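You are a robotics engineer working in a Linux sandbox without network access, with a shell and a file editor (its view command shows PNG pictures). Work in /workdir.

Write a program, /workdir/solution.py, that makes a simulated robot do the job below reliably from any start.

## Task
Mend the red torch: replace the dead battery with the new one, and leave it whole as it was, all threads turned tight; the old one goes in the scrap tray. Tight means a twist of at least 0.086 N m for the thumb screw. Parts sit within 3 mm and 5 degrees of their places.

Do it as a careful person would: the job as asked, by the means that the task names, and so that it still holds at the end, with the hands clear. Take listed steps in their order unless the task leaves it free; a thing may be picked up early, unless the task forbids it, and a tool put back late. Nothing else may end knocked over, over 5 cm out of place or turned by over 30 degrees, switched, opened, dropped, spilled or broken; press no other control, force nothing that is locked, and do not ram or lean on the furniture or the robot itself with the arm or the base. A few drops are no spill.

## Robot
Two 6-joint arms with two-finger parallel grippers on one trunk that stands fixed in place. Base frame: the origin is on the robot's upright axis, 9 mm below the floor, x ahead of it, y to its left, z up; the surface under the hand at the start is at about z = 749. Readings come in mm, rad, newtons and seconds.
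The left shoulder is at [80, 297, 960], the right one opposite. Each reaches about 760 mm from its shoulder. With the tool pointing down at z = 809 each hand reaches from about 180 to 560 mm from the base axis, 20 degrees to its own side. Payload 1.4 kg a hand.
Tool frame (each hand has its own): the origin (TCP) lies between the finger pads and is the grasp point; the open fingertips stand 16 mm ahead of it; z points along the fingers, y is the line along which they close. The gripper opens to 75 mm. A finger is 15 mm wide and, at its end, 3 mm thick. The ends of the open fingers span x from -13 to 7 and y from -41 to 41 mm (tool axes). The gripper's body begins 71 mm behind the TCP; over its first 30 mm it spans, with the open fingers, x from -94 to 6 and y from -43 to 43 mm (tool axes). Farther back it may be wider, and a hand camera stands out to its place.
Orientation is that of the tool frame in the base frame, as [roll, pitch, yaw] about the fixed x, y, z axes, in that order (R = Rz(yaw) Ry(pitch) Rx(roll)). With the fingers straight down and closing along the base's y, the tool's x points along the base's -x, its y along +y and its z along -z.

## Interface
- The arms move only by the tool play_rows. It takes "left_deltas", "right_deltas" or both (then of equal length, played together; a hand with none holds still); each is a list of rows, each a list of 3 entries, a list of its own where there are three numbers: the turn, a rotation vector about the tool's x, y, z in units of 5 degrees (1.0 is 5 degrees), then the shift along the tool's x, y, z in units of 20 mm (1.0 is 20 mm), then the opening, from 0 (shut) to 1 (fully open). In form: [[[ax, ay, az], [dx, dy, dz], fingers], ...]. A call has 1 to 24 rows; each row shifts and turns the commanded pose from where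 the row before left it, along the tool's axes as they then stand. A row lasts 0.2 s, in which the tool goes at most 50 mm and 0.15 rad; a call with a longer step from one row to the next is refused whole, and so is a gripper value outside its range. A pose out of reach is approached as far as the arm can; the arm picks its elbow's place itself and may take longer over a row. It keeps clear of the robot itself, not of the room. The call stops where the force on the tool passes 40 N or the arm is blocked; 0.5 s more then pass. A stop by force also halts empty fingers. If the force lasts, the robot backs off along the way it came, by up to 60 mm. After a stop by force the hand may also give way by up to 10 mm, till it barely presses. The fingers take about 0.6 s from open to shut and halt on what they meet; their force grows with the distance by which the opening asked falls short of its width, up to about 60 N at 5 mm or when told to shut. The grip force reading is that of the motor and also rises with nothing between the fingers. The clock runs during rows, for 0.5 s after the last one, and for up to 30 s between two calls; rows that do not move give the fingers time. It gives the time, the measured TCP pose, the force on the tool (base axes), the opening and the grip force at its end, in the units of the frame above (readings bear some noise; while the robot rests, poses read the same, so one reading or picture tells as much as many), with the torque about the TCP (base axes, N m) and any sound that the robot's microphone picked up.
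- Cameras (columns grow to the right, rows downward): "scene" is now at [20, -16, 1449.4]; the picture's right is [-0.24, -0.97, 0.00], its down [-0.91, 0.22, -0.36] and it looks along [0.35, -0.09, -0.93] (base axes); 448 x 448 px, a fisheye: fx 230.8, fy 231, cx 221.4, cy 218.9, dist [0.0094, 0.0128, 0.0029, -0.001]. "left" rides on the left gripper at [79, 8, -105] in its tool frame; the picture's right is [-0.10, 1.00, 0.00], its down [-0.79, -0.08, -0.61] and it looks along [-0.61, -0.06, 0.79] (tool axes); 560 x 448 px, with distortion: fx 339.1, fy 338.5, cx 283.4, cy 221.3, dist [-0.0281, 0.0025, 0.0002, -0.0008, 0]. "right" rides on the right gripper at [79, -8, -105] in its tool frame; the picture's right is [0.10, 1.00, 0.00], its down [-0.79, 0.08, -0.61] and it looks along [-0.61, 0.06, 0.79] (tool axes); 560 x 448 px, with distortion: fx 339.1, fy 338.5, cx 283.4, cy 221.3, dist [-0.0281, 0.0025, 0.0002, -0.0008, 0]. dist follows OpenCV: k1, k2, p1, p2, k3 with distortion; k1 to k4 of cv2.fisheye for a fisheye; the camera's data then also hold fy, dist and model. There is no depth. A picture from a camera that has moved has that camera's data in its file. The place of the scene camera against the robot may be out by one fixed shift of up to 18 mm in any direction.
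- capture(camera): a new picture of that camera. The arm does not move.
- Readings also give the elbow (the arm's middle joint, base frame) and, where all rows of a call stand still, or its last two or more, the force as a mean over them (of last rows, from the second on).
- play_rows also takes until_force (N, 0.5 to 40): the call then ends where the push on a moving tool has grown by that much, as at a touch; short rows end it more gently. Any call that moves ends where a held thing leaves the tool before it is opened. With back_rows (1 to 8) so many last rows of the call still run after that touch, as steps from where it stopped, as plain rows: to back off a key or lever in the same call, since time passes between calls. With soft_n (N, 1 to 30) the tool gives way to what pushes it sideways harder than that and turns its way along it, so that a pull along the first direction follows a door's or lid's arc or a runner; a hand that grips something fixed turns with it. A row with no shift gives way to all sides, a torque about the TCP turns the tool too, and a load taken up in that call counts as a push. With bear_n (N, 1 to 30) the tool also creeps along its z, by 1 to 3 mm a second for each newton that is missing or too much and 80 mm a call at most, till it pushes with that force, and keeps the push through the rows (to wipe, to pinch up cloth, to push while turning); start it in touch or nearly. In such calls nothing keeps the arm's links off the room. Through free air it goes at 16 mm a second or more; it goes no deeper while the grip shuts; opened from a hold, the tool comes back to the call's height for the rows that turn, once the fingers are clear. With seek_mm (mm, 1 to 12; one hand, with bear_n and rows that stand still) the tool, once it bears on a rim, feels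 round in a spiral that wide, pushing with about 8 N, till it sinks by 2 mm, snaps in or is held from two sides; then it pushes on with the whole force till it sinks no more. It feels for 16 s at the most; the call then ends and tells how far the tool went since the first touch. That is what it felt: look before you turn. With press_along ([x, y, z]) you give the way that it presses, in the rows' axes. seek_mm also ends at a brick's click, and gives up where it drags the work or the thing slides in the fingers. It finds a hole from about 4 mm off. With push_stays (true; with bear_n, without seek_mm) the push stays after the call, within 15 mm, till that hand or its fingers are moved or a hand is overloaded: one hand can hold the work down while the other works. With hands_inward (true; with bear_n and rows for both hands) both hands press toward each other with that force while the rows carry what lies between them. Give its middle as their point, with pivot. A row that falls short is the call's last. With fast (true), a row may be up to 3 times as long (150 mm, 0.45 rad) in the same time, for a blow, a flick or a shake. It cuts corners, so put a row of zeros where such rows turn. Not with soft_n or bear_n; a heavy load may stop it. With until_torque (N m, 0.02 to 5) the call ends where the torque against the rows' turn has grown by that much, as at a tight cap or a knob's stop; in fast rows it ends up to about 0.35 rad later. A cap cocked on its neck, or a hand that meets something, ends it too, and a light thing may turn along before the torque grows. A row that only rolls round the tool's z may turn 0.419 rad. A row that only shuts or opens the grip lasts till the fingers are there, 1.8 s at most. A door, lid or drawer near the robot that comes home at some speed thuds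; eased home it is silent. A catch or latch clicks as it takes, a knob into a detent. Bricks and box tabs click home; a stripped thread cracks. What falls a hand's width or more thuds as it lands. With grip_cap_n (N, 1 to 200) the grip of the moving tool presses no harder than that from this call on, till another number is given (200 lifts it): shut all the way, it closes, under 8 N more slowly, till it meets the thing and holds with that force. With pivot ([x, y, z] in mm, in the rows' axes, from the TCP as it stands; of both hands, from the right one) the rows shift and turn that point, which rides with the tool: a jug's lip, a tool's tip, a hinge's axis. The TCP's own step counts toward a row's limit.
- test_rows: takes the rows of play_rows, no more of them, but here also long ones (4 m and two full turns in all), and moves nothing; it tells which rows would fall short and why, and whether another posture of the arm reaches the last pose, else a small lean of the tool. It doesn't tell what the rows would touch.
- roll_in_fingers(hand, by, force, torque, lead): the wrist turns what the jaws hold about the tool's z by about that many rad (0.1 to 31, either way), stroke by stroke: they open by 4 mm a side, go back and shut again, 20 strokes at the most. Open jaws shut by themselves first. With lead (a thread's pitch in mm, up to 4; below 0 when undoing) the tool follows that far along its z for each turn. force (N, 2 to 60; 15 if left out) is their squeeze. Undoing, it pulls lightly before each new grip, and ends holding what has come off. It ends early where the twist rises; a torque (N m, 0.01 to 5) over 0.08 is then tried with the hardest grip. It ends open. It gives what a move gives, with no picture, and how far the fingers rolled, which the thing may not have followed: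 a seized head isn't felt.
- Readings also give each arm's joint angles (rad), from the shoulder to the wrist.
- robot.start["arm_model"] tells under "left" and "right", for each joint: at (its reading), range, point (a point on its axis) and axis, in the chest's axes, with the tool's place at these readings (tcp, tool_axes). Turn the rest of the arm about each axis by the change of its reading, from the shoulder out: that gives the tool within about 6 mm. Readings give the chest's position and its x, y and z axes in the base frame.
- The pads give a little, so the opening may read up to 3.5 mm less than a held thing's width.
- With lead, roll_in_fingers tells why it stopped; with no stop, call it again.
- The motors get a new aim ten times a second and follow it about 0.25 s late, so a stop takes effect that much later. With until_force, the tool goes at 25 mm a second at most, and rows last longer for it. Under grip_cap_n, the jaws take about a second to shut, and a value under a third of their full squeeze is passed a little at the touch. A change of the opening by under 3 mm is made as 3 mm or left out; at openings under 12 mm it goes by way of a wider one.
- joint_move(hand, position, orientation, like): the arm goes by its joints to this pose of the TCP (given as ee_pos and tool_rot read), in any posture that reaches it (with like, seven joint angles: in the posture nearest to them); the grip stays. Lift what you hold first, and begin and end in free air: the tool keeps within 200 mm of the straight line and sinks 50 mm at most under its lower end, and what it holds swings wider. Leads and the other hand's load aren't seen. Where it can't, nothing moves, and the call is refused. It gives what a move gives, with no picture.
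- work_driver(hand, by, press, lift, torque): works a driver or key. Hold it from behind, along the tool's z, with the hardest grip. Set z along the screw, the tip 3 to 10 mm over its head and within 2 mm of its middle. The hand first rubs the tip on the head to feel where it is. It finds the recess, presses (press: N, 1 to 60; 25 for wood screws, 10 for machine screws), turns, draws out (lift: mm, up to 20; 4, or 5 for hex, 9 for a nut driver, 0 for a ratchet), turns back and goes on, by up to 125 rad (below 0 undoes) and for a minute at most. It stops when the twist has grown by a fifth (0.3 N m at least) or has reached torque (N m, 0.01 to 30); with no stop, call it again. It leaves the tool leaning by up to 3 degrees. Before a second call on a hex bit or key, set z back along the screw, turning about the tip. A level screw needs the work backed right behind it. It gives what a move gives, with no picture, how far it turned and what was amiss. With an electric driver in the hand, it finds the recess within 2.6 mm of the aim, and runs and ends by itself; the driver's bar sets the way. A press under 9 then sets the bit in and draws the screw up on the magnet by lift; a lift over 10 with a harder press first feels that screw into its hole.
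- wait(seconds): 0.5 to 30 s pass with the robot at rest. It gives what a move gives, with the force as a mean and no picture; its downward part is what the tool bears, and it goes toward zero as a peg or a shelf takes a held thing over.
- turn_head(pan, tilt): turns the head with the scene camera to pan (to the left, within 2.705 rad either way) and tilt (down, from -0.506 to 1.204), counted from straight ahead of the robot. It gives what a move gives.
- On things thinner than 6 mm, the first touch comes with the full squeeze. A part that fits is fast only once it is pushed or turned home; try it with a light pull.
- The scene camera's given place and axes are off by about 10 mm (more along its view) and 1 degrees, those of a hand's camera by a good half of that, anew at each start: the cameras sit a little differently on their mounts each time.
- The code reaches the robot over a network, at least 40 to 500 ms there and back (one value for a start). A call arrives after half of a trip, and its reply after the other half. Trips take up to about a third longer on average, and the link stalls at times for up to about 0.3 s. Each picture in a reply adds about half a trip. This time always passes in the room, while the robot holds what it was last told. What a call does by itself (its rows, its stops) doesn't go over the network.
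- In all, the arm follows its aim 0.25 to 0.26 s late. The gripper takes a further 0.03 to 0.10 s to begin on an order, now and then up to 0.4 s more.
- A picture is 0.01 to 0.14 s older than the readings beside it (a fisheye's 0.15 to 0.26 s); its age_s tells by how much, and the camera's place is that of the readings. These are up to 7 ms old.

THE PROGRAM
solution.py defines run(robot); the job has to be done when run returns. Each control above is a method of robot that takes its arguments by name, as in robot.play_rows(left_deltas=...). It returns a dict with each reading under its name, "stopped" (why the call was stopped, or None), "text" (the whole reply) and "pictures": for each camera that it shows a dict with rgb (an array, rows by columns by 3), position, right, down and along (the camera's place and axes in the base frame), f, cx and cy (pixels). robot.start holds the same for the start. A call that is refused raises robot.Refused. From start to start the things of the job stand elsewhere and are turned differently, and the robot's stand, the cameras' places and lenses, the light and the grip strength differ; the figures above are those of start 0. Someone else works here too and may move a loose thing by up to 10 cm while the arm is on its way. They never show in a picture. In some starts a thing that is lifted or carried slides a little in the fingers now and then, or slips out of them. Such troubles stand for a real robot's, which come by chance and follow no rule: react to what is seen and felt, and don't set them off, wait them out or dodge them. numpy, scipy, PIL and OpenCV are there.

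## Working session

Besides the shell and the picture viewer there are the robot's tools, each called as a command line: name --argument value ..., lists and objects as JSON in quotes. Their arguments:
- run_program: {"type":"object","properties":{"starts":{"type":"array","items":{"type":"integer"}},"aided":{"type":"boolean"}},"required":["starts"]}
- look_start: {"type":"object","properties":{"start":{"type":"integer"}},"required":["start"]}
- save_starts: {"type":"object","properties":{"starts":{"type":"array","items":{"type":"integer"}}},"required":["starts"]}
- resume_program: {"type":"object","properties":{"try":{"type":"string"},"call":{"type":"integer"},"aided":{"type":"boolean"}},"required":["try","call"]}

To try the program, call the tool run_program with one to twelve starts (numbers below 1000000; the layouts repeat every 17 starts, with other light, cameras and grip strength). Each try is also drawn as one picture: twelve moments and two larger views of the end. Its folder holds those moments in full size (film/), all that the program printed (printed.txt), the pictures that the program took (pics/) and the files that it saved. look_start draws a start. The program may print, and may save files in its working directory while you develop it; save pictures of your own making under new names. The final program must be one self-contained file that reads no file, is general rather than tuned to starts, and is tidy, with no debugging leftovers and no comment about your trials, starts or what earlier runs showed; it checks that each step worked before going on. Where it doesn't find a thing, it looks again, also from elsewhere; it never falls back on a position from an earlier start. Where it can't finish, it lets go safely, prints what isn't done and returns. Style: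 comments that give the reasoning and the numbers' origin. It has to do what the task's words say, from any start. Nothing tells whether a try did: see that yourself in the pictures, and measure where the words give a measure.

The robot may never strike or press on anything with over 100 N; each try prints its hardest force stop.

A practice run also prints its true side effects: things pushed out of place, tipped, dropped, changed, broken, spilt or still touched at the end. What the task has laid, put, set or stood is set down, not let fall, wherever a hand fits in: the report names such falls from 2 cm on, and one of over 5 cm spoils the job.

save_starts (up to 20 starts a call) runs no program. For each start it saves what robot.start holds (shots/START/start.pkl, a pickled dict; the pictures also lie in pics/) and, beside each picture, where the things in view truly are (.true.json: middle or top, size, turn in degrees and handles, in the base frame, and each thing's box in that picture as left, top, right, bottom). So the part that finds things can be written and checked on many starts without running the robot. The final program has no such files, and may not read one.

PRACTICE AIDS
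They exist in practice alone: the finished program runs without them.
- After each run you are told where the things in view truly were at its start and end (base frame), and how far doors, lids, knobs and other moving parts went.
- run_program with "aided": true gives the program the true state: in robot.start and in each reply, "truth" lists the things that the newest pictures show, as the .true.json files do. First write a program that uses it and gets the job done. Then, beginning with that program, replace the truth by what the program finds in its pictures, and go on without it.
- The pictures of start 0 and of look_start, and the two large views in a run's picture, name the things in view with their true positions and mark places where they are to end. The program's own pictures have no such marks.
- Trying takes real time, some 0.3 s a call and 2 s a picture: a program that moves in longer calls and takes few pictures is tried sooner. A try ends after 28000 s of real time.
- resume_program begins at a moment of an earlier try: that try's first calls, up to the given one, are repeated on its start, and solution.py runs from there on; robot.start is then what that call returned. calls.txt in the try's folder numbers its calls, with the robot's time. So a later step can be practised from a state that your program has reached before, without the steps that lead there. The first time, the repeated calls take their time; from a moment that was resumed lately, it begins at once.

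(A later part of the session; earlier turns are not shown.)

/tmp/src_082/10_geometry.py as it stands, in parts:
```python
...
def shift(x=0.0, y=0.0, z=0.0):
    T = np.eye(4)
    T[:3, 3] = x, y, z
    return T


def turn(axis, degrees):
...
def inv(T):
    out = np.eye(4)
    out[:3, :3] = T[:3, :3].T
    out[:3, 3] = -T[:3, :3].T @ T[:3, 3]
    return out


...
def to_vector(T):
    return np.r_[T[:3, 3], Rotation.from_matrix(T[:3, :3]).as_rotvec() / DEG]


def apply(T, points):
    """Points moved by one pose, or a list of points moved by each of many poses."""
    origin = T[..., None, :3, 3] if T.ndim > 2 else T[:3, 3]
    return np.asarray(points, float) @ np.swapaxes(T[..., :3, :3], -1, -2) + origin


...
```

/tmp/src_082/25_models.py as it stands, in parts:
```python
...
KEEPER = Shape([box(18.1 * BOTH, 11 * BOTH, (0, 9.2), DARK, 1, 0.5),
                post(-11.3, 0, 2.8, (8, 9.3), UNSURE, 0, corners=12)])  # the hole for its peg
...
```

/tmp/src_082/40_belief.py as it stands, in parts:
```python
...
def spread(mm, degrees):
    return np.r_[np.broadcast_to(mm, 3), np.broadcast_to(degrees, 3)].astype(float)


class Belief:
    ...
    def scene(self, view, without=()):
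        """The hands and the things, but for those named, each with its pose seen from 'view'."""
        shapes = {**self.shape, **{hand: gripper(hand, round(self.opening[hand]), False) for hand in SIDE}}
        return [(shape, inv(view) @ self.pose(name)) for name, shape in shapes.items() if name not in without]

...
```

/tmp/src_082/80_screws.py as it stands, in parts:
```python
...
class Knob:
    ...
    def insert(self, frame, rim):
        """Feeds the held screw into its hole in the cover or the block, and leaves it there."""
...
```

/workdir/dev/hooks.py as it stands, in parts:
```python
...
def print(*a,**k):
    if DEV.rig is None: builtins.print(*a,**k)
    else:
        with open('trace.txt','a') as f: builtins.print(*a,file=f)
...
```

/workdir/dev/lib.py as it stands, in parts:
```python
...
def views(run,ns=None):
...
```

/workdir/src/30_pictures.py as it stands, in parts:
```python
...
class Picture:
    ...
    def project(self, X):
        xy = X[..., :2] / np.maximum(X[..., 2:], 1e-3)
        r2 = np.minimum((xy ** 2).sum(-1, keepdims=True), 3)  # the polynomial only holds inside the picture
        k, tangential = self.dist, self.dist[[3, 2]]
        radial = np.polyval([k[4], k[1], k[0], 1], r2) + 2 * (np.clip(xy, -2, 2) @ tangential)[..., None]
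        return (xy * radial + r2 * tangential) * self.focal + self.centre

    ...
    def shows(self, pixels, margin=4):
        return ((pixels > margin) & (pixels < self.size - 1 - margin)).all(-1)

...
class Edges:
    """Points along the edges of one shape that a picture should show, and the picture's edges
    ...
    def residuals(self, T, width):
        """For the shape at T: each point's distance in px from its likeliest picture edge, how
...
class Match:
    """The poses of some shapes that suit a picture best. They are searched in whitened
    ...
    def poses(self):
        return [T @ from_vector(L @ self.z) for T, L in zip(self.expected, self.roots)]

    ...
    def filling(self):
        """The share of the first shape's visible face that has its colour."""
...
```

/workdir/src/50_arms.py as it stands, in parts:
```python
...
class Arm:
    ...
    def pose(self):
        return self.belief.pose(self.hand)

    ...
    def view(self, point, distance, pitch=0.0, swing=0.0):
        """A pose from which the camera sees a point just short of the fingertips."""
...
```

```bash
cd /workdir && cat src/40_belief.py; cat dev/lib.py
```

```text
# ---------------------------------------------------------------------------------------------
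# What the robot believes: one Kalman filter over its own errors and the poses of the things
# ---------------------------------------------------------------------------------------------

def adjoint(T):
    """Carries a small motion (mm, degrees) from the frame T to the frame that T is given in."""
    A = np.zeros((6, 6))
    A[:3, :3] = A[3:, 3:] = T[:3, :3]
    A[:3, 3:] = np.cross(T[:3, 3], T[:3, :3].T).T * DEG
    return A


def spread(mm, degrees):
    return np.r_[np.broadcast_to(mm, 3), np.broadcast_to(degrees, 3)].astype(float)


class Belief:
    """A tree of frames with one joint covariance. A hand's frame hangs on its arm, whose true
    joint angles are the read ones plus an offset, a sag under the hand's weight and a trim that
    shifts the tool. Every picture therefore also calibrates the arm that took it."""

    PLAY = spread(0.6, 0.18)  # what that arm model leaves over: backlash and reading noise

    def __init__(self):
        self.value, self.parent, self.index, self.shape = {}, {}, {}, {}
        self.cov = np.zeros((0, 0))
        self.read, self.opening, self.load = {}, {}, dict.fromkeys(SIDE, 0.0)
        self.put("cradle", np.eye(4), spread(0, 0))
        for hand in SIDE:
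            # The tool is stated to lie 2 to 6 degrees and some mm off its reading; the light wrist
            # joints get most of that. The sag is in degrees per N m.
            self.put(hand + " offsets", np.zeros(6), [0.7, 0.7, 0.8, 3.2, 3, 3])
            self.put(hand + " sag", np.array([0, 0.05, 0.2, 0.65, 1, 0]), [0, 0.08, 0.1, 0.2, 0.6, 0])
            self.put(hand + " trim", np.array([4.0, 0, 3, 0, 0, 0]), spread(6, 0))
            self.put(hand, np.eye(4), self.PLAY)
            self.put(hand + " camera", camera_mount(hand), spread([3.5, 3.5, 6], 0.35), hand)
            # The trim about cancels the offsets where the tool points down straight ahead.
            tie, trim = np.eye(len(self.cov)), self.index[hand + " trim"].start
            tie[trim:trim + 3, self.index[hand + " offsets"]] = -jacobian(hand, [0, 15, 100, 65, 90, 0])[:3]
            self.cov = tie @ self.cov @ tie.T

    def put(self, name, value, sigma, parent=None):
        """Forgets all about a frame and starts it anew."""
        if name not in self.index:
            self.index[name] = slice(len(self.cov), len(self.cov) + 6)
            self.cov = np.pad(self.cov, (0, 6))
        self.value[name], self.parent[name] = value, parent
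        self.cov[self.index[name]] = self.cov[:, self.index[name]] = 0
        self.loosen(name, sigma)

    def loosen(self, name, sigma, about=np.eye(4)):
        """Makes a frame less certain, along and round the axes of 'about', which is given in it."""
        i = self.index[name]
        self.cov[i, i] += adjoint(about) @ np.diag(np.square(sigma) + 1e-6) @ adjoint(about).T

    def attach(self, name, parent, sigma):
        self.put(name, self.pose(name, parent), sigma, parent)

    def take_reading(self, hand, T, opening):
        step = to_vector(inv(self.read.get(hand, T)) @ T)
        way = norm(step[:3]) + 3 * norm(step[3:])
        if way > 0.05:
            # The play found at one place holds less the farther the hand goes from there.
            kept, i = 0.85 * np.exp(-way / 120), self.index[hand]
            self.value[hand] = from_vector(kept * to_vector(self.value[hand]))
            self.cov[i] *= kept
            self.cov[:, i] *= kept
            self.loosen(hand, self.PLAY * np.sqrt(1 - kept ** 2))
        self.read[hand], self.opening[hand] = T, opening

    def burden(self, hand, q):
        """The joints' torques from the hand's weight, some 13 N just below the wrist, and its load."""
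        return -13 * torques(hand, q, WRIST + 35 * UP)[:, 2] - self.load[hand] * torques(hand, q, TIP * UP)[:, 2]

    def misreading(self, hand, q):
        """True less read joint angles, and how that changes with the filter's state."""
        trim = np.linalg.solve(jacobian(hand, q), np.diag([1.0, 1, 1, 0, 0, 0]))
        error, J = trim @ self.value[hand + " trim"], np.zeros((6, len(self.cov)))
        # Toward full stretch the trim fades, as it moves no joint by more than 10 degrees.
        k = np.abs(error).argmax()
        if abs(error[k]) > 10:
            fade = 10 / abs(error[k])
            error, trim = fade * error, fade * (trim - np.outer(error / error[k], trim[k]))
        J[:, self.index[hand + " trim"]] = trim
        for term, slope in ((" offsets", np.eye(6)), (" sag", np.diag(self.burden(hand, q)))):
            error += slope @ self.value[hand + term]
            J[:, self.index[hand + term]] = slope
        return error, J

    def arm(self, hand):
        """Where the tool is by its reading, before play, and the Jacobian of that."""
        q = inverse(hand, self.read[hand], 1)[0]
        error, J = self.misreading(hand, q)
        T, points, axes = forward(hand, q + error)
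        return T @ inv(forward(hand, q)[0]) @ self.read[hand], np.c_[np.cross(points, axes) * DEG, axes].T @ J

    def locate(self, name):
        """A frame's pose in the base frame, and how it moves there with the filter's state."""
        if name is None:
            return np.eye(4), np.zeros((6, len(self.cov)))
        T, J = self.arm(name) if name in SIDE else self.locate(self.parent[name])
        T = T @ self.value[name]
        J[:, self.index[name]] = adjoint(T)
        return T, J

    def pose(self, name, frame="cradle"):
        """The torch's cradle is fixed to the bench, so all work is planned in its frame."""
        return inv(self.locate(frame)[0]) @ self.locate(name)[0]

    def relative(self, name, frame):
        """The pose in another frame, and its Jacobian in the thing's own axes."""
        (T, J), (F, JF) = self.locate(name), self.locate(frame)
        return inv(F) @ T, adjoint(inv(T)) @ (J - JF)

    def sigma(self, name, frame):
        J = self.relative(name, frame)[1]
        return np.sqrt(np.diag(J @ self.cov @ J.T))

    def rides_on(self, name, carriers):
        return name is not None and (name in carriers or self.rides_on(self.parent[name], carriers))

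    def skin(self, name, frame):
        """Points on a thing and on all that rides on it."""
        return np.vstack([apply(self.pose(other, frame), shape.skin)
                          for other, shape in self.shape.items() if self.rides_on(other, [name])])

    def scene(self, view, without=()):
        """The hands and the things, but for those named, each with its pose seen from 'view'."""
        shapes = {**self.shape, **{hand: gripper(hand, round(self.opening[hand]), False) for hand in SIDE}}
        return [(shape, inv(view) @ self.pose(name)) for name, shape in shapes.items() if name not in without]

    def fit(self, picture, names, enough=0.45, shapes=None, near=None):
        """Fits the named things to a picture, from the poses 'near' if given. Returns the share
        of their edges that it shows, and learns from it only if that is enough."""
        shapes = shapes or [self.shape[name] for name in names]
        poses, jacobians = zip(*(self.relative(name, picture.camera) for name in names))
        # Only the things' poses before the camera are searched. The rest of the state follows
        # by its correlation with them.
        J = np.vstack(jacobians)
        root = np.linalg.cholesky(J @ self.cov @ J.T + 1e-6 * np.eye(len(J)))

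        def whitened(goals):
            rest = [to_vector(inv(self.pose(name, picture.camera)) @ T) for name, T in zip(names, goals)]
            return np.linalg.solve(root.T @ root + 0.01 * np.eye(len(J)), root.T @ np.concatenate(rest))

        others = self.scene(self.pose(picture.camera), names)
        match = Match(picture, shapes, poses, root, others, near and whitened(near))
        share = match.share * (ramp(match.filling(), 0.3, 0.6) if len(names) == 1 and match.share else 1)
        dev_fit(self, picture, names, match, root @ match.z, share, enough)  #DEV
        if share >= enough:
            gain = np.linalg.solve(root, J @ self.cov).T
            self.cov = self.cov - gain @ (np.eye(len(J)) - np.linalg.inv(match.information)) @ gain.T
            self.cov = (self.cov + self.cov.T) / 2
            self.correct(gain @ match.z)
            # A large correction is not quite linear: a second step lands on the fitted poses.
            self.correct(gain @ whitened(match.poses))
        return share

    def refit(self, picture, name, guesses, sigma, about=np.eye(4), enough=0.5):
        """Fits a thing from several guesses at its pose in its parent's frame, and keeps the best."""
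        parent, old = self.parent[name], (self.value[name], self.cov.copy())

        def share(guess, enough=np.inf):
            self.put(name, guess, spread(0.1, 0.1), parent)
            self.loosen(name, sigma, about)
            return self.fit(picture, [name], enough)

        if share(max(guesses, key=share), enough) >= enough:
            return True
        self.value[name], self.cov = old
        return False

    def correct(self, step):
        for name, i in self.index.items():
            old = self.value[name]
            self.value[name] = old + step[i] if old.ndim == 1 else old @ from_vector(step[i])


def try_pose(picture, shape, T, doubt, others):
    """Matches a shape from a first guess T, which has the spread 'doubt'. Returns a score and the pose."""
    match = Match(picture, [shape], [T], np.diag(doubt), others)
    T = match.poses[0]
    # A few edges fit anywhere, so a shape that is mostly hidden counts for less.
    whole = len(Edges(picture, shape, T, [(shape, T)]))
    shown = picture.shows(picture.project(apply(T, shape.skin))).mean() * match.count / (whole + 1)
    return match.share * ramp(match.filling(), 0.45, 0.8) * ramp(shown, 0.1, 0.6), T


def detect(picture, view, shape, region, others, doubt, count):
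    """Scores and poses before the camera of a shape that lies on a plane."""
    return [try_pose(picture, shape, view @ T, doubt, others)
            for T in likely_places(picture, view, shape, region, others, count)]


def ranked(matches):
    return sorted(matches, key=lambda match: -match[0])
"""development: the program's own code, and the pictures of a run with the belief at that time"""
import sys,glob,json,pickle,zlib,cv2,numpy as np
for f in sorted(glob.glob('/workdir/src/*.py')): exec(compile(open(f).read(),f,'exec'))
exec(open('/workdir/dev/hooks.py').read());DEV.draw=False;DEV.out='/tmp'
def rundir(run):
    r,_,s=run.partition('_');return sorted(glob.glob(f'/workdir/runs/{r}_start{s or "*"}'))[0]
class V: pass
def views(run,ns=None):
    out=[];d0=rundir(run);L=[(k,o) for n,k,o in pickle.load(open(d0+'/log.pkl','rb')) if n=='capture']
    files={}
    if not os.path.exists(d0+'/keys.pkl'):
        for f in glob.glob(d0+'/pics/*.png'): files[cv2.imread(f)[200,200:208,::-1].tobytes()]=f
        try: pickle.dump(files,open(d0+'/keys.pkl','wb'))
        except Exception: pass
    else: files=pickle.load(open(d0+'/keys.pkl','rb'))
    for k,o in L:
        if ns is None or o['n'] in ns:
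            v=V();v.h=k['camera'];d=dict(o['pictures'][v.h]);d['rgb']=cv2.imread(files[d['key']])[...,::-1]
            v.b=Belief();dev_restore(v.b,zlib.decompress(o['belief']));v.pic=Picture(d,v.h,v.b);v.raw=d['rgb'];v.i=o['n'];v.run=run;v.truth=o.get('truth')
            out.append(v)
    return out
def truth(s):
    T={}
    for c in ('scene','left','right'):
        for t in json.load(open(f'/workdir/shots/{s}/pics/000_{c}.true.json'))['things']:
            if 'centre' in t: T[t['name']]=t
    return T
def torchframe(s):
    t=truth(s)['case cover'];return shift(*t['centre'][:2],t['foot_top_z'][0])@turn('z',t['yaw'])@shift(0,-14.5,-40)
BAT=[(267,1,-66),(221,39,-113),(196,71,39),(97,123,-6),(213,32,98),(248,114,179),(163,147,-16),(222,-7,-36),(-1,133,39),(248,20,131),(232,173,-61),(173,90,110),(218,79,148),(220,128,46),(254,42,-172),(223,-13,-17),(144,142,159)]
def fake(s):
    r=V();r.start=pickle.load(open(f'/workdir/shots/{s}/start.pkl','rb'));rig=Rig(r);b=rig.belief;T=torchframe(s);s0=[k for k in (s,s%17,170+s%17,204+s%17) if 'scrap tray' in truth(k)][0];t=truth(s0)['scrap tray'];T0=torchframe(s0)
    add(b,'cradle',CRADLE,T,LYING,None);add(b,'body',BODY,shift(0,0,SPLIT),LYING)
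    for n in ('cover','lamp','keeper','dead battery'): add(b,n,PARTS[n].shape,PARTS[n].seat,LYING,'body')
    add(b,'clip',CLIP,CLIP_SEAT,LYING,'cover')
    for n in SCREWS: add(b,n,SCREW,SCREWS[n],LYING,'cover')
    add(b,'block',BLOCK,shift(-209.5,95,0),LYING)
    add(b,'tray',TRAY,inv(T0)@shift(*t['centre'][:2],T0[2,3])@turn('z',t['yaw']),LYING)
    add(b,'new battery',BATTERY,shift(*BAT[s%17][:2])@turn('z',BAT[s%17][2]),LYING)
    x,y,_=np.moveaxis(rig.bench.grid,-1,0);rig.bench.votes=pickle.load(open('/workdir/dev/votes.pkl','rb'))[s%17];rig.bench.find_leaflets()
    for n in ('tray','new battery'): m=norm(rig.bench.grid-b.pose(n)[:3,3])<norm(b.shape[n].points).max()+25;rig.bench.votes[m]=np.maximum(rig.bench.votes[m],0)
    return rig
def loadsnap(run,n):
    d=rundir(run);r=V();blob=pickle.load(open(d+'/snaps.pkl','rb'))[n];r.start=pickle.loads(zlib.decompress(blob))[2];rig=Rig(r);dev_resume(rig,(n,base64.b64encode(blob)));return rig
```

```bash
cd /workdir && cat src/20_shapes.py src/25_models.py
```

```text
# ---------------------------------------------------------------------------------------------
# Shapes: every thing is a union of coloured convex solids, so its outline can be predicted
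# for any camera and fitted to the edges of a picture.
# ---------------------------------------------------------------------------------------------

ANY, RED, DARK, PALE, METAL, YELLOW, WOOD, SHADE, MIRROR, UNSURE = range(10)


class Solid:
    """The convex hull of some points. 'outline' and 'creases' weigh its two kinds of edge in a
    fit; with both at 0 it only hides what lies behind it."""

    def __init__(self, points, colour, outline=1.0, creases=0.0):
        self.points = np.asarray(points, float)
        self.colour, self.outline, self.creases = colour, outline, creases


def box(xs, ys, zs, *style):
    return Solid(list(itertools.product(xs, ys, zs)), *style)


def ring(radius, corners=24):
    a = (np.arange(corners) + 0.5) * 2 * np.pi / corners
    # The corners stand out a little, so that the polygon straddles the circle.
    return radius * (1 + (np.pi / corners) ** 2 / 3) * np.c_[np.cos(a), np.sin(a)]


def post(x, y, radius, zs, *style, corners=24):
    return Solid([(x + u, y + v, z) for z in zs for u, v in ring(radius, corners)], *style)


def hole(x, y, radius, z):
    """A hole's mouth in a face at the height z. Pegs are aimed at it, so its edge counts double."""
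    return post(x, y, radius, (z + 0.02, z + 0.06), SHADE, 2, corners=16)


def prism(outline, zs, *style):
    return Solid([(x, y, z) for z in zs for x, y in outline], *style)


class Shape:
    def __init__(self, solids):
        self.solids = solids
        self.points = np.vstack([s.points for s in solids])
        planes, edges, self.first = [], [], []
        point_count = 0
        for k, solid in enumerate(solids):
            hull = ConvexHull(solid.points)
            # The hull comes in triangles; those in one plane make one face.
            equations = hull.equations * [1, 1, 1, 0.01]
            same = norm(equations[:, None] - equations[None]) < 1e-4
            kept, face = np.unique(same.argmax(1), return_inverse=True)
            face = face + len(planes)
            self.first.append(len(planes))
            planes.extend(hull.equations[kept])
            for a, (corners, neighbours) in enumerate(zip(hull.simplices, hull.neighbors)):
                for c, b in enumerate(neighbours):
                    if face[a] < face[b]:
                        edges.append((*(np.delete(corners, c) + point_count), face[a], face[b], k))
            point_count += len(solid.points)
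        self.planes, self.edges = np.array(planes), np.array(edges)
        self.first.append(len(planes))
        self.colour, self.outline, self.creases = (
            np.array([getattr(s, key) for s in solids]) for key in ("colour", "outline", "creases"))
        self.middle = np.array([(s.points.min(0) + s.points.max(0)) / 2 for s in solids])
        self.radius = np.array([norm(s.points - m).max() for s, m in zip(solids, self.middle)])
        # Points about 10 mm apart on its edges, for keeping it clear of other things.
        ends = self.points[self.edges[:, :2]]
        skin = np.vstack([np.linspace(a, b, int(norm(a - b) / 10) + 2) for a, b in ends])
        self.skin = skin[np.unique(np.floor(skin / 7), axis=0, return_index=True)[1]]

    def gap(self, points):
        """The distance to the nearest of the points: 40 at most, less near corners, below 0 inside."""
        outside = np.maximum(self.points.min(0) - points, points - self.points.max(0)).max(1)
        heights = points[outside < 40] @ self.planes[:, :3].T + self.planes[:, 3]
        return np.maximum.reduceat(heights, self.first[:-1], axis=1).min(initial=40)

    def cast(self, origin, rays):
        """Distance, colour and face normal where each unit ray first meets the shape."""
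        distance = np.full(len(rays), np.inf)
        colour = np.full(len(rays), ANY)
        normal = np.zeros((len(rays), 3))
        to_middle = self.middle - origin
        near = norm(to_middle) ** 2 - (rays @ to_middle.T) ** 2 < self.radius ** 2
        for k in np.flatnonzero(near.any(0)):
            which = np.flatnonzero(near[:, k])
            planes = self.planes[self.first[k]:self.first[k + 1]]
            slope = rays[which] @ planes[:, :3].T + 1e-12
            t = -(planes[:, :3] @ origin + planes[:, 3]) / slope
            entries = np.where(slope < 0, t, -np.inf)
            enter, leave = entries.max(1), np.where(slope > 0, t, np.inf).min(1)
            hit = (enter < leave) & (enter > 0) & (enter < distance[which])
            distance[which[hit]], colour[which[hit]] = enter[hit], self.colour[k]
            normal[which[hit]] = planes[entries[hit].argmax(1), :3]
        return distance, colour, normal


def cast(scene, rays):
    """Shape.cast for a list of (shape, its pose in the camera frame)."""
    distance = np.full(len(rays), np.inf)
    colour = np.full(len(rays), ANY)
    normal = np.zeros((len(rays), 3))
    for shape, T in scene:
        d, c, n = shape.cast(inv(T)[:3, 3], rays @ T[:3, :3])
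        nearer = d < distance
        distance[nearer], colour[nearer], normal[nearer] = d[nearer], c[nearer], n[nearer] @ T[:3, :3].T
    return distance, colour, normal
# ---------------------------------------------------------------------------------------------
# The gripper and the things of the job. Dimensions were measured from many-view pictures.
# ---------------------------------------------------------------------------------------------

BOTH = np.array([-1.0, 1.0])


def camera_mount(hand):
    """The stated place of a hand camera in its tool frame."""
    s = SIDE[hand]
    right, along = unit(np.array([-0.0978 * s, 0.9952, 0])), unit(np.array([-0.6091, -0.0598 * s, 0.7908]))
    T = shift(79.26, 7.03, -103.7) if hand == "left" else shift(79.62, -7.62, -104.95)
    T[:3, :3] = Rotation.from_matrix(np.c_[right, np.cross(along, right), along]).as_matrix()
    return T


def finger(with_rack):
    """One finger, its pad at y = 0 and its back toward +y. One of the two carries a rack on
    the camera's side."""
    kink = [(5.8, 0.33, -9.4), (-33.2, 0.9, -16.1), (-33.2, 5.9, -16.1), (6.87, 7.03, -12.4)]
    tip = [(x, y + t, z) for x, y, z in ((5.8, 0, 16), (-4.95, 0, 16), (-15.3, -0.2, 4)) for t in (0, 2.78)]
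    back = [(6.7, 22.73, -50.1), (4.7, 24.43, -60.7)] if with_rack else [(6.8, 24.62, -54.3), (6.9, 24.54, -62.4)]
    out = [Solid(tip + kink, DARK), Solid(kink + back + [(5.8, 1, -61), (-75, 3.5, -63), (-75, 23.5, -63)], DARK)]
    if with_rack:
        out += [box((1.57, 7.95), (-33, 22), (-64.82, -72), DARK), box((-20, 9), (-36.5, 26), (-66, -80), UNSURE, 0)]
    return out


@functools.lru_cache(maxsize=None)
def gripper(hand, opening, with_edges):
    """The gripper as a shape to fit, or without edges as a mask that is half a millimetre larger."""
    solids = [box((-94, 0.18), 42.6 * BOTH, (-71.03, -110), DARK)]
    for s in (1, -1):
        solids += [Solid((f.points + [0, opening / 2 + 0.41, 0]) * [1, s, 1], f.colour, f.outline)
                   for f in finger(s == SIDE[hand])]
    if not with_edges:
        solids = [Solid(f.points + 0.5 * np.sign(f.points - f.points.mean(0)), UNSURE, 0) for f in solids]
    return Shape(solids)


@functools.lru_cache(maxsize=None)
def hand_points(hand, opening):
    """Points on the whole hand, from the fingertips to the wrist, for keeping it clear of things."""
    points = []
    for z in (16, 10, 4, -4, -12, -22, -34, -44, -52, -65):
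        back = np.interp(z, (-52, -35, -16, 16), (-94, -55, -33, -5))
        thickness = np.interp(z, (-50, -12, 4), (24, 7, 3))
        points += [(x, s * (opening / 2 + y), z) for x in np.linspace(back, 6, int(2 - back / 25))
                   for y in (0, thickness) for s in BOTH]
    points += itertools.product(np.linspace(-94, 6, 5), np.linspace(-43, 43, 4), (-71, -95))
    points += [(u - 44, v, z) for u, v in ring(30, 8) for z in (-130, -165, -200)]
    points += [(x, 0, -120) for x in (5, 30, 55)]  # the camera's rod, then its housing
    return np.vstack([points, apply(camera_mount(hand), box(11 * BOTH, 11 * BOTH, (-30, -4), DARK).points)])


# Middle and radius of balls round wrist, camera, gripper and fingers. They keep ahead of the
# robot's chest (base frame) and short of the wall at the bench's end (cradle's frame). The last
# number is how much more each needs beside the beam that carries the shoulders.
HAND_BALLS = np.array([(*WRIST, 62, 0), (85, 0, -125, 36, 18), (-50, 0, -80, 58, 25), (0, 0, -10, 50, 25)])
CHEST_X, BEAM_TOP, WALL_X = 148, 920, 352

# The torch's frame lies in the plane where its two halves meet, on its axis and half way along
# it: x toward the lens, y toward the handle, z up.
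SPLIT = 39.9  # the height of that plane over the table


def arch(x, half_width, height, corner):
    """A cross section of half the case."""
    a = np.linspace(0, np.pi / 2, 7)
    return [(x, s * (half_width - corner + corner * np.cos(t)), height - corner + corner * np.sin(t))
            for s in BOTH for t in a] + [(x, s * half_width, 0) for s in BOTH]


def half_case():
    arches = [arch(-114, 27.9, 27.7, 11.7), arch(49.6, 27.9, 27.7, 11.7), arch(66.4, 31.1, 31.1, 31.1),
              arch(98.5, 38.6, 38.6, 38.6), arch(113.5, 38.8, 38.8, 38.8)]
    handle = ([(-100.5, 24), (-88.2, 24), (-86.1, 56), (-88.1, 67.6), (-98.5, 62.5)],
              [(-88.1, 56), (18.2, 56), (18.2, 67.6), (-88.1, 67.6)],
              [(33.3, 24), (48.7, 24), (24.3, 64.5), (18.2, 67.6), (13.8, 56)])
    return ([Solid(a + b, RED) for a, b in zip(arches, arches[1:])]
            + [prism(outline, (1.5, 9.2), RED) for outline in handle])


def battery_shape(colour, *extra):
    return Shape([box((-45.6, 33), 21.8 * BOTH, (0, 28.5), colour, 1, 1), box((33, 45.6), 21.8 * BOTH, (0, 28.5), DARK),
                  *extra])


COVER_TOP, BLOCK_TOP = 27.7, 29.5
PEG = 8.5  # the height of the pegs that carry the lamp and the keeper
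SCREWS = {"front screw": shift(40, 0, -4.7), "rear screw": shift(-102, 0, -4.7)}  # their tips when tight
SOCKETS = {"front screw": shift(25, 0, 3), "rear screw": shift(-25, 0, 3)}  # and when they stand in the block
COVER = Shape(half_case() + [box((-32.3, 24.3), 15.2 * BOTH, (26.7, 27.8), PALE)]  # the window
              + [hole(*T[:2, 3], 2.5, COVER_TOP) for T in SCREWS.values()]
              + [box(-36 + s * np.array([26.5, 29]), (56, 68), (0, 13), RED, 0) for s in BOTH])
BODY = Shape([Solid(s.points * [1, 1, -1], RED) for s in half_case()] + [
    box((16, 36), (-30, -20), (-12, -3), UNSURE, 0),  # the switch
    Solid([(x, u, v) for x, r in ((60, 17), (80, 29), (100, 36), (114, 37)) for u, v in ring(r, 12)],
          UNSURE, 0),  # the reflector mirrors whatever is near
    box((-95.3, -81), 14 * BOTH, (-1, 12.5), RED, 0),  # the keeper's pillar and its two cheeks
    box((-95.3, -81), (11.5, 14), (12, 16.5), UNSURE, 0), box((-95.3, -81), (-11.5, -14), (12, 16.5), UNSURE, 0),
    box((14.3, 26.9), 21.2 * BOTH, (-1, 12.4), RED, 1, 1),  # the bulkhead with its white + and -
    box((17.1, 24.3), (16.3, 18.4), (12, 12.6), PALE), box((19.6, 21.7), (13.8, 21), (12, 12.6), PALE),
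    box((17.3, 23.9), (-16.3, -13), (12, 12.6), PALE)])
CRADLE = Shape([box((-125.9, 44), 40.7 * BOTH, (0, 15.9), WOOD, 1, 1),
                box((-125.9, -114.4), 29.5 * BOTH, (15.9, 28.9), WOOD, 1, 1)]
               + [box(xs, (29.5 * s, 40.7 * s), (15.9, 28.9), WOOD, 1, 1)
                  for s in BOTH for xs in ((-125.9, -83.8), (5.9, 44))])
BLOCK = Shape([box(40 * BOTH, 15 * BOTH, (0, BLOCK_TOP), WOOD, 1, 1)]
              + [hole(*T[:2, 3], 2.8, BLOCK_TOP) for T in SOCKETS.values()])
SCREW = Shape([post(0, 0, 8.85, (44.9, 45), METAL), post(0, 0, 8.85, (36, 44.9), MIRROR, 0.7),
               post(0, 0, 2, (0, 36), MIRROR, 0.7, corners=12)])
CLIP = Shape([box(25.85 * BOTH, 8.85 * BOTH, (0, 21), DARK, 1, 0.5)])
LAMP = Shape([box(26.5 * BOTH, 17 * BOTH, (0, 8.2), PALE, 1, 1)] + [hole(20.5, 10 * s, 2.13, 8.2) for s in BOTH])
KEEPER = Shape([box(18.1 * BOTH, 11 * BOTH, (0, 9.2), DARK, 1, 0.5),
                post(-11.3, 0, 2.8, (8, 9.3), UNSURE, 0, corners=12)])  # the hole for its peg
BATTERY = battery_shape(YELLOW)
TERMINAL = np.array([40, 12, 28.5])  # the red dot on its top
DEAD_BATTERY = battery_shape(DARK, box((26, 47), (0, 23), (24, 31), UNSURE, 0))  # a crust on one terminal
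TRAY = Shape([prism([(u + 59 * np.sign(u), v + 36.5 * np.sign(v)) for u, v in ring(7, 16)], (0, 24.6), METAL, 1, 1)])
# An A3 sheet that leans back on a prop, from the middle of its foot line, with some to spare.
LEAFLET = Shape([Solid([(x, y, z) for x in 225 * BOTH for y, z in ((-8, 0), (130, 275), (200, 0))], PALE)])


def placed(shape, T):
    return [Solid(apply(T, s.points), s.colour, s.outline, s.creases) for s in shape.solids]


CLIP_SEAT, CLIP_TOP = shift(-36, 62, -8), (-36, 62, 13)
WHOLE_TORCH = Shape(CRADLE.solids + [solid for shape, T in ((BODY, shift()), (COVER, shift()), (CLIP, CLIP_SEAT),
                                                           *((SCREW, T) for T in SCREWS.values()))
                                     for solid in placed(shape, shift(0, 0, SPLIT) @ T)])


class Part(NamedTuple):
    """A part's frame lies in the middle of its foot. The jaws close along its y."""
    shape: Shape
    seat: np.ndarray  # its place in the torch's frame
    width: float
    weight: float  # N
    squeeze: float  # N, enough to draw it from a tight seat
    grip: tuple  # x and z of the fingertips, chosen so that they clear the torch at the seat
    parking: tuple  # about where it waits on the bench
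    offsets: tuple = (0,)  # how far short of 'grip' a stretched arm may take it


BATTERY_SEAT = shift(-34.2, 0, -17.1)
PARTS = {
    "body": Part(BODY, shift(), 55.8, 3.0, 55, (-15, -9), (0, 0)),
    "cover": Part(COVER, shift(), 55.8, 1.5, 30, (0, 5), (-140, -150)),
    "clip": Part(CLIP, CLIP_SEAT, 17.7, 0.1, 30, (0, 10), (0, -120)),
    "lamp": Part(LAMP, shift(-0.2, 0, 12.7), 33.8, 0.2, 30, (8, 2.5), (-110, 130)),
    "keeper": Part(KEEPER, shift(-77.6, 0, 13.2), 21.6, 0.1, 40, (5, 2.5), (-150, 100)),
    "dead battery": Part(DEAD_BATTERY, BATTERY_SEAT, 43.6, 2.8, 50, (0, 19), (30, -140), (0, 12, 24, 33)),
    "new battery": Part(BATTERY, BATTERY_SEAT, 43.6, 2.8, 50, (0, 19), (30, -140), (0, 12, 24, 33)),
    **{name: Part(SCREW, T, 17, 0.1, 25, (0, 37), (-195, 0)) for name, T in SCREWS.items()},
}
```

```bash
cd /workdir && cat src/50_arms.py
```

```text
# ---------------------------------------------------------------------------------------------
# Moving the arms
# ---------------------------------------------------------------------------------------------

class Trouble(Exception):
    """A step did not work out."""


class Space:
    """The things that a hand has to keep clear of: all but those named and what rides on them."""

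    def __init__(self, rig, without):
        self.things = [(shape, inv(rig.belief.pose(name)))
                       for name, shape in rig.belief.shape.items() if not rig.belief.rides_on(name, without)]
        self.things += [(LEAFLET, inv(T)) for T in rig.bench.leaflets]

    def gap(self, points):
        return min((shape.gap(apply(T, points)) for shape, T in self.things), default=40)


class Arm:
    """One arm. It is told true poses in the cradle's frame and commands what leads there. Its
    joints are springs, so a push is set by how far the command lies beyond the tool."""

    def __init__(self, rig, hand):
        self.rig, self.hand, self.belief = rig, hand, rig.belief
        self.command = self.read  # rows count from the last commanded pose
        self.jaws = FULL_OPENING
        self.lag = np.zeros(6)  # degrees by which the joints lately came to rest off their command
        self.lead = np.zeros(6)  # degrees by which they were last sent further against friction
        self.intent = self.pose, 0 * UP  # the pose and the push last asked for
        self.held, self.held_width = None, 0.0
        self.shortfalls = 0

    @property
    def read(self):
        return self.belief.read[self.hand]

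    @property
    def pose(self):
        return self.belief.pose(self.hand)

    @property
    def base(self):
        return inv(self.belief.value["cradle"])

    @property
    def shoulder(self):
        return apply(self.base, shoulder(self.hand))

    @property
    def opening(self):
        return self.belief.opening[self.hand]

    @property
    def point(self):
        """What has to be in the right place, in the tool frame: the held part's foot or the fingertips."""
        return self.belief.value[self.held][:3, 3] if self.held else TIP * UP

    def joints(self, T):
        return inverse(self.hand, inv(self.base) @ T @ inv(self.belief.value[self.hand]), LEAST_BEND)

    def room(self, T):
        """Degrees or mm left to the nearest limit, for one pose or many."""
        q, stretch = self.joints(T)
        q = np.stack([q, q - self.belief.value[self.hand + " offsets"]])  # true and as read
        balls = apply(T, HAND_BALLS[:, :3])
        x, _, z = np.moveaxis(apply(inv(self.base), balls), -1, 0)
        gaps = np.min([x - CHEST_X - HAND_BALLS[:, 4] * ramp(z, BEAM_TOP + 50, BEAM_TOP), WALL_X - balls[..., 0],
                       self.rig.bench.from_leaflets(balls)], axis=0) - HAND_BALLS[:, 3]
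        return np.min([np.minimum(q - JOINT_LOW, JOINT_HIGH - q).min((0, -1)), stretch, gaps.min(-1)], axis=0)

    def balls(self, T):
        """Middles and radii of balls that cover the arm's links (the first 18), its hand and its load."""
        joints = apply(self.base, forward(self.hand, self.joints(T)[0])[1])
        links = np.linspace(joints[1:4], joints[2:5], 6).reshape(-1, 3)
        load = apply(T, self.belief.skin(self.held, self.hand)) if self.held else links[:0]
        return (np.vstack([links, apply(T, HAND_BALLS[:, :3]), load]),
                np.r_[np.full(len(links), 50), HAND_BALLS[:, 3], np.full(len(load), 30)])

    def surface(self, heights=(0,)):
        """Points on the hand as it stands, raised by each of the heights, for distance queries."""
        X = apply(self.pose, hand_points(self.hand, round(self.opening)))
        return KDTree(np.vstack([X + height * UP for height in heights]))

    def apart(self, T, other_pose, hands=True):
        """The gap between the arms. That between the hands can be left out: their balls are coarse."""
        (A, a), (B, b) = self.balls(T), self.rig.other(self).balls(other_pose)
        gaps = norm(A[:, None] - B) - a[:, None] - b
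        return gaps.min() if hands else min(gaps[:18].min(), gaps[:, :18].min())

    def give(self, q):
        """The degrees that each joint gives way for each newton that the fingertips exert."""
        return torques(self.hand, q, TIP * UP) @ self.base[:3, :3].T / STIFFNESS[:, None]

    def aim(self, T, push):
        """The joint angles to command so that the tool exerts the force 'push' at T."""
        # Where the arm is too short the tool leans: each degree brings the wrist about 4 mm nearer.
        point = apply(T, self.point)
        pivot = shift(*point) @ turn("z", bearing(point - self.shoulder))
        T = pivot @ turn("y", np.clip(self.joints(T)[1] / 4, -8, 0)) @ inv(pivot) @ T
        q = true = self.joints(T)[0]
        for _ in range(5):
            error = self.belief.misreading(self.hand, q)[0]
            q = np.clip(true - error, JOINT_LOW, JOINT_HIGH)
        if norm(q + error - true) > 0.01:
            # The other joints make up for one at its limit, at the cost of the tool's direction.
            J = jacobian(self.hand, true, self.point) * spread(1, 0.5)[:, None]
            q = lsq_linear(J, J @ (true - error), (JOINT_LOW, JOINT_HIGH), "bvls").x
            if apply(self.base @ forward(self.hand, q + error)[0], self.point)[2] < min(point[2], 150) - 12:
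                raise Trouble(f"the {self.hand} arm can't get there")
        return q - self.lag + self.give(q) @ (push + self.belief.load[self.hand] * UP)

    def strain(self):
        """How far the joints lie behind their command beyond lag, friction and load, and their give."""
        q = inverse(self.hand, self.read)[0]
        give = self.give(q)
        idle_lag = self.lag - self.lead - give[:, 2] * self.belief.load[self.hand]
        behind = inverse(self.hand, self.command)[0] - q + idle_lag
        # A nearly straight elbow can bend by degrees without moving the tool, which is no strain.
        bending = unit(np.array([0, 1, -2, 1, 0, 0]))
        return behind - ramp(q[2] - FOREARM_BEND, 35, 20) * (behind @ bending) * bending, give

    @property
    def push(self):
        """The force that the tool exerts. The springs tell it far better than the motors do."""
        strain, give = self.strain()
        return np.linalg.lstsq(give, strain, rcond=None)[0]

    @property
    def twist(self):
        """The torque in N m that the tool exerts about the upright, clockwise from above. It winds
        up the springs of shoulder and wrist in series."""
        wound = jacobian(self.hand, inverse(self.hand, self.read)[0]) @ self.strain()[0]
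        return -wound[5] / (1 / STIFFNESS[0] + 1 / STIFFNESS[-1])

    def play(self, steps, **options):
        """Plays rows through a list of (command, opening)."""
        limits = (140, 25) if options.get("fast") else (48, 8.5)  # just under a row's
        starts = [self.command] + [T for T, _ in steps]
        steps = [(P, jaws) for start, (T, jaws) in zip(starts, steps) for P in line(start, T, *limits)]
        for first in range(0, len(steps), 24):
            rows, poses = [], [self.command]
            for T, jaws in steps[first:first + 24]:
                v = to_vector(inv(poses[-1]) @ T).round(5)
                rows.append([(v[3:] / 5).tolist(), (v[:3] / 20).tolist(), float(jaws) / FULL_OPENING])
                poses.append(T)
            self.command = poses[-1]  #DEV
            reply = self.rig.call("play_rows", **{self.hand + "_deltas": rows}, **options)
            self.command, self.jaws = poses[-1], jaws
            short = re.search(r"out of reach.*?row (\d+).*?short by ([\d.]+) mm", reply["text"])
            if reply["stopped"]:
                self.command = self.read
            elif short:
                A, B = poses[int(short[1]) - 1:][:2]
                self.command = between(B, A, min(float(short[2]) / (norm((B - A)[:3, 3]) + 0.1), 1))
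                self.shortfalls += 1
            else:
                continue
            if short or inverse(self.hand, self.read)[0][2] < FOREARM_BEND + 10:
                self.relax()
            self.intent = self.pose, 0 * UP
            raise Trouble(f"the {self.hand} arm {reply['stopped'] or 'is out of reach'}")

    def relax(self):
        """Commands the pose that the tool has. A stop does that by itself, but after a row that falls
        short the command is uncertain, and a straight elbow might go on to bend the wrong way."""
        q = np.clip(inverse(self.hand, self.read, 10)[0], JOINT_LOW, JOINT_HIGH)
        T = forward(self.hand, q)[0]
        with contextlib.suppress(Trouble):
            reply = self.rig.call("joint_move", hand=self.hand, position=T[:3, 3].tolist(),
                                  orientation=Rotation.from_matrix(T[:3, :3]).as_euler("xyz").tolist(),
                                  like=(np.insert(q, 2, 0) * DEG).tolist())
            self.command = self.read if reply["stopped"] else T

    def drive(self, points, **options):
        """Goes through a list of (pose, push, opening). Each joint is sent further by what
        friction holds it back."""
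        steps, last, self.lead = [], inverse(self.hand, self.read)[0], np.zeros(6)
        for T, push, jaws in points:
            q = self.aim(T, push)
            self.lead, last = np.clip(self.lead + 2 * (q - last), -FRICTION, FRICTION), q
            steps.append((forward(self.hand, np.clip(q + self.lead, JOINT_LOW, JOINT_HIGH))[0],
                          self.jaws if jaws is None else jaws))
        self.intent = points[-1][:2]
        self.play(steps, **options)

    def follow(self, poses, jaws=None):
        """Moves through free air, and learns the joints' lag from where they come to rest."""
        self.drive([(T, 0 * UP, jaws) for T in poses])
        self.lag = np.clip(self.lag - 0.35 * self.strain()[0], -2.5, 2.5)

    def move(self, T, mm=25.0, jaws=None):
        self.follow(line(self.pose, T, mm, 7), jaws)

    def settle(self, T, within=0.8, tries=4):
        """Moves to T again and again, since friction stops the arm short. Height matters least."""
        for _ in range(tries):
            miss = apply(self.pose - T, self.point)
            if norm(miss * [1, 1, 0.5]) < within:
                break
            self.move(T, 12)

    def press(self, T, push, mm=6.0, **options):
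        """Moves in touch with something, to T or as far toward it as the force 'push' gets."""
        start, before = self.intent
        n = len(line(start, T, mm, 3)) + int(3 * norm(push - before) / mm)  # the arm gives about 3 mm a newton
        shares = np.arange(1, n + 1) / n
        self.drive([(between(start, T, s), before + (push - before) * s, None) for s in shares], **options)

    def grip(self, jaws, force=None):
        self.play([(self.command, jaws)] * 2, **({} if force is None else {"grip_cap_n": force}))

    def detour(self, way, points):
        """The way bent round the other arm, the chest, the wall and the leaflets, as smoothly as
        can be. 'points' lie on the hand and its load."""
        other = self.rig.other(self)
        other_pose, other_hand = other.pose, other.surface()

        def danger(T):
            # The robot refuses to go on where its arms come within 35 to 45 mm of each other.
            X = apply(T, points)
            gaps = [other_hand.query(X)[0].min() - 70, self.apart(T, other_pose, False) - 55,
                    self.rig.bench.from_leaflets(X).min() - 30, WALL_X - X[:, 0].max(), self.room(T)]
            return -np.minimum(gaps, 0).sum() / 20

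        if not any(map(danger, way[1:-1])):
            return way
        bends = np.vstack([ring(0, 1)] + [ring(radius, 8) for radius in (20, 45, 75, 115, 170)])
        bends = np.array([(x, y, z) for z in (0, 50, 100) for x, y in bends])  # leaflets lean back, so height helps
        jerk = norm((bends[:, None] - bends) / (80, 80, 50)) ** 2
        costs, routes = np.where(jerk[0] > 0, np.inf, 0), [way[:1]] * len(bends)
        for T in way[1:-1]:
            options, arriving = [shift(*by) @ T for by in bends], costs[:, None] + jerk
            costs = arriving.min(0) + bends[:, 2] / 500 + [danger(P) ** 2 for P in options]
            routes = [routes[k] + [P] for k, P in zip(arriving.argmin(0), options)]
        return routes[(costs + jerk[0]).argmin()] + way[-1:]

    def travel(self, goal, jaws=None):
        """To 'goal' with all joints turning evenly, which keeps them in range. The way is lifted
        just enough to clear the things, so what slips out has little height to fall."""
        jaws = self.jaws if jaws is None else jaws
        space, base = Space(self.rig, [self.hand]), self.base
        least = self.opening if self.held else 0
        points = [hand_points(self.hand, round(max(width, least))) for width in (self.jaws, jaws)]
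        points = np.vstack(points + ([self.belief.skin(self.held, self.hand)] if self.held else []))

        def lift(T):
            X = apply(T, points)
            lowest = max(0, (np.where(self.rig.bench.cluttered(X), 42, 18) - X[:, 2]).max())
            return next((h for h in lowest + np.arange(0, 150, 5) if space.gap(X + h * UP) > 15), 150)

        a, b = (inverse(self.hand, inv(base) @ T, LEAST_BEND)[0] for T in (self.pose, goal))
        n = int(max(np.abs(b - a).max() / 7, np.abs(b - a)[:3].max() / 4)) + 2
        way = self.detour([base @ forward(self.hand, q)[0] for q in np.linspace(a, b, n)], points)
        # Each lift begins a step early, lasts a step longer and then slopes off.
        steps = np.abs(np.arange(n)[:, None] - np.arange(n))
        lifts = (np.array([lift(T) for T in way]) - 20 * np.maximum(steps - 1, 0)).max(1)
        if lifts[0] > 12:
            self.move(raised(way[0], lifts[0]))
        self.follow([raised(T, h) for T, h in zip(way[1:-1], lifts[1:])] + [raised(goal, lifts[-1])]
                    + line(raised(goal, lifts[-1]), goal, 25, 7), jaws)

    def view(self, point, distance, pitch=0.0, swing=0.0):
        """A pose from which the camera sees a point just short of the fingertips."""
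        yaw = bearing(point - self.shoulder) + swing
        poses = []
        for lean in np.arange(pitch, 56, 5):
            T = turn("z", -swing) @ pointing(yaw, lean) @ turn("z", -swing)
            T = shift(*(point - apply(T @ camera_mount(self.hand), distance * unit(np.array([0, -0.25, 1]))))) @ T
            poses.append(raised(T, max(0, 130 - T[2, 3])))
        return poses[np.minimum(self.room(np.array(poses)), 8).argmax()]

    def look(self):
        return Picture(self.rig.call("capture", camera=self.hand)["pictures"][self.hand], self.hand, self.belief)


class Rig:
    """The robot with its belief and with all that it has heard."""

    def __init__(self, robot):
        self.robot, self.readings, self.belief, self.sounds = robot, {}, Belief(), []
        self.note(robot.start)
        self.arms = self.left, self.right = Arm(self, "left"), Arm(self, "right")
        self.bench, self.lost, self.false_alarms = Bench(), set(), []

    def note(self, reply):
        self.readings.update(reply)
        if reply.get("heard"):
            self.sounds.append(str(reply["heard"]))
        for hand in SIDE:
            T = shift(*self.readings[hand + "_ee_pos"])
            T[:3, :3] = Rotation.from_euler("xyz", self.readings[hand + "_tool_rot"]).as_matrix()
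            self.belief.take_reading(hand, T, self.readings[hand + "_opening"])

    def call(self, control, **arguments):
        try:
            reply = getattr(self.robot, control)(**arguments)
        except self.robot.Refused as refusal:
            dev_say("refused", refusal)  #DEV
            raise Trouble(f"{control} was refused: {refusal}") from refusal
        self.note(reply)
        dev_call(self, control, arguments, reply)  #DEV
        return reply

    def heard(self, sound):
        return any(sound in sounds for sounds in self.sounds)

    def other(self, arm):
        return self.right if arm is self.left else self.left
```

```bash
cd /workdir && cat > /tmp/k1.py <<'E'
import sys;sys.path.insert(0,'/workdir/dev')
from lib import *
vs=views('088_615',range(299,368))
def feats(v,T,doubt=spread([4,4,2],[1,1,5]),shape=KEEPER,name='keeper'):
    b=v.b;view=b.pose(v.pic.camera);others=b.scene(view,[name])
    m=Match(v.pic,[shape],[inv(view)@T],np.diag(doubt),others)
    P=m.poses[0];whole=len(Edges(v.pic,shape,P,[(shape,P)]))
    shown=v.pic.shows(v.pic.project(apply(P,shape.skin))).mean()*m.count/(whole+1)
    if m.count<8: return 'hidden'
    e=m.found[0];miss,trust,_=e.residuals(P,2.0)
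    return f"share {m.share:.2f} fill {m.filling():.2f} shown {shown:.2f} n {m.count} trust {e.weight@trust/e.weight.sum():.2f} at {np.round(to_vector(view@P))}"
for v in vs: print(v.i,v.h,feats(v,shift(-64,73)@turn('z',32)))
print('false')
for n,T in ((326,shift(40,108)@turn('z',36)),(302,shift(-48,123)@turn('z',43)),(320,shift(-169,137)@turn('z',60)),(317,shift(-123,22)@turn('z',68)),(354,shift(188,76)@turn('z',26)),(367,shift(66,-30)@turn('z',-8))):
    v=[v for v in vs if v.i==n][0];print(n,feats(v,T))
E
OMP_NUM_THREADS=1 python3 /tmp/k1.py
```

```text
300 left share 0.68 fill 0.96 shown 0.31 n 18 trust 0.53 at [-65.  74.   1.  -0.  -0.  33.]
302 left share 0.65 fill 0.78 shown 0.55 n 22 trust 0.57 at [-65.  75.   0.  -0.  -0.  32.]
305 right hidden
308 left share 0.41 fill 0.54 shown 0.42 n 19 trust 0.42 at [-64.  72.   0.  -0.  -0.  31.]
311 right share 0.81 fill 0.79 shown 0.22 n 14 trust 0.79 at [-61.  73.  -1.  -0.  -0.  43.]
314 left share 0.52 fill 1.00 shown 0.71 n 32 trust 0.58 at [-63.  73.   0.  -0.  -0.  31.]
317 right hidden
320 left share 0.70 fill 0.95 shown 0.67 n 28 trust 0.62 at [-64.  73.  -0.   0.  -0.  32.]
323 right hidden
326 left share 0.33 fill 0.83 shown 0.53 n 29 trust 0.39 at [-63.  73.   0.  -0.   0.  31.]
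328 left hidden
330 left share 0.92 fill 0.94 shown 0.24 n 15 trust 0.81 at [-60.  71.   0.  -0.  -0.  45.]
333 right hidden
336 left share 0.84 fill 0.88 shown 0.47 n 30 trust 0.78 at [-60.  70.  -0.  -0.  -0.  46.]
339 right share 0.89 fill 0.81 shown 0.19 n 9 trust 0.84 at [-58.  71.  -2.  -0.  -0.  35.]
342 left share 0.81 fill 0.98 shown 0.42 n 24 trust 0.68 at [-59.  75.   0.  -0.   0.  43.]
345 right hidden
348 left share 0.44 fill 0.89 shown 0.53 n 29 trust 0.42 at [-63.  73.  -0.   0.   0.  31.]
351 right hidden
354 left hidden
357 right hidden
360 left share 0.52 fill 0.88 shown 0.27 n 21 trust 0.46 at [-64.  68.  -1.   0.   0.  28.]
365 right share 0.81 fill 0.83 shown 0.48 n 22 trust 0.75 at [-60.  71.  -2.   0.  -0.  40.]
367 right hidden
false
326 share 0.58 fill 0.99 shown 0.95 n 37 trust 0.32 at [ 42. 110.   1.   0.  -0.  38.]
302 share 0.54 fill 0.96 shown 0.97 n 36 trust 0.25 at [-49. 124.   0.   0.   0.  42.]
320 share 0.69 fill 0.97 shown 0.69 n 27 trust 0.35 at [-170.  135.   -0.   -0.    0.   60.]
317 share 0.67 fill 0.98 shown 0.40 n 26 trust 0.41 at [-123.   24.    1.    0.    0.   67.]
354 share 0.55 fill 0.99 shown 0.98 n 43 trust 0.27 at [185.  75.  -1.   0.  -0.  26.]
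367 share 0.63 fill 0.99 shown 0.76 n 37 trust 0.38 at [ 66. -28.   0.   0.   0.  -7.]
```

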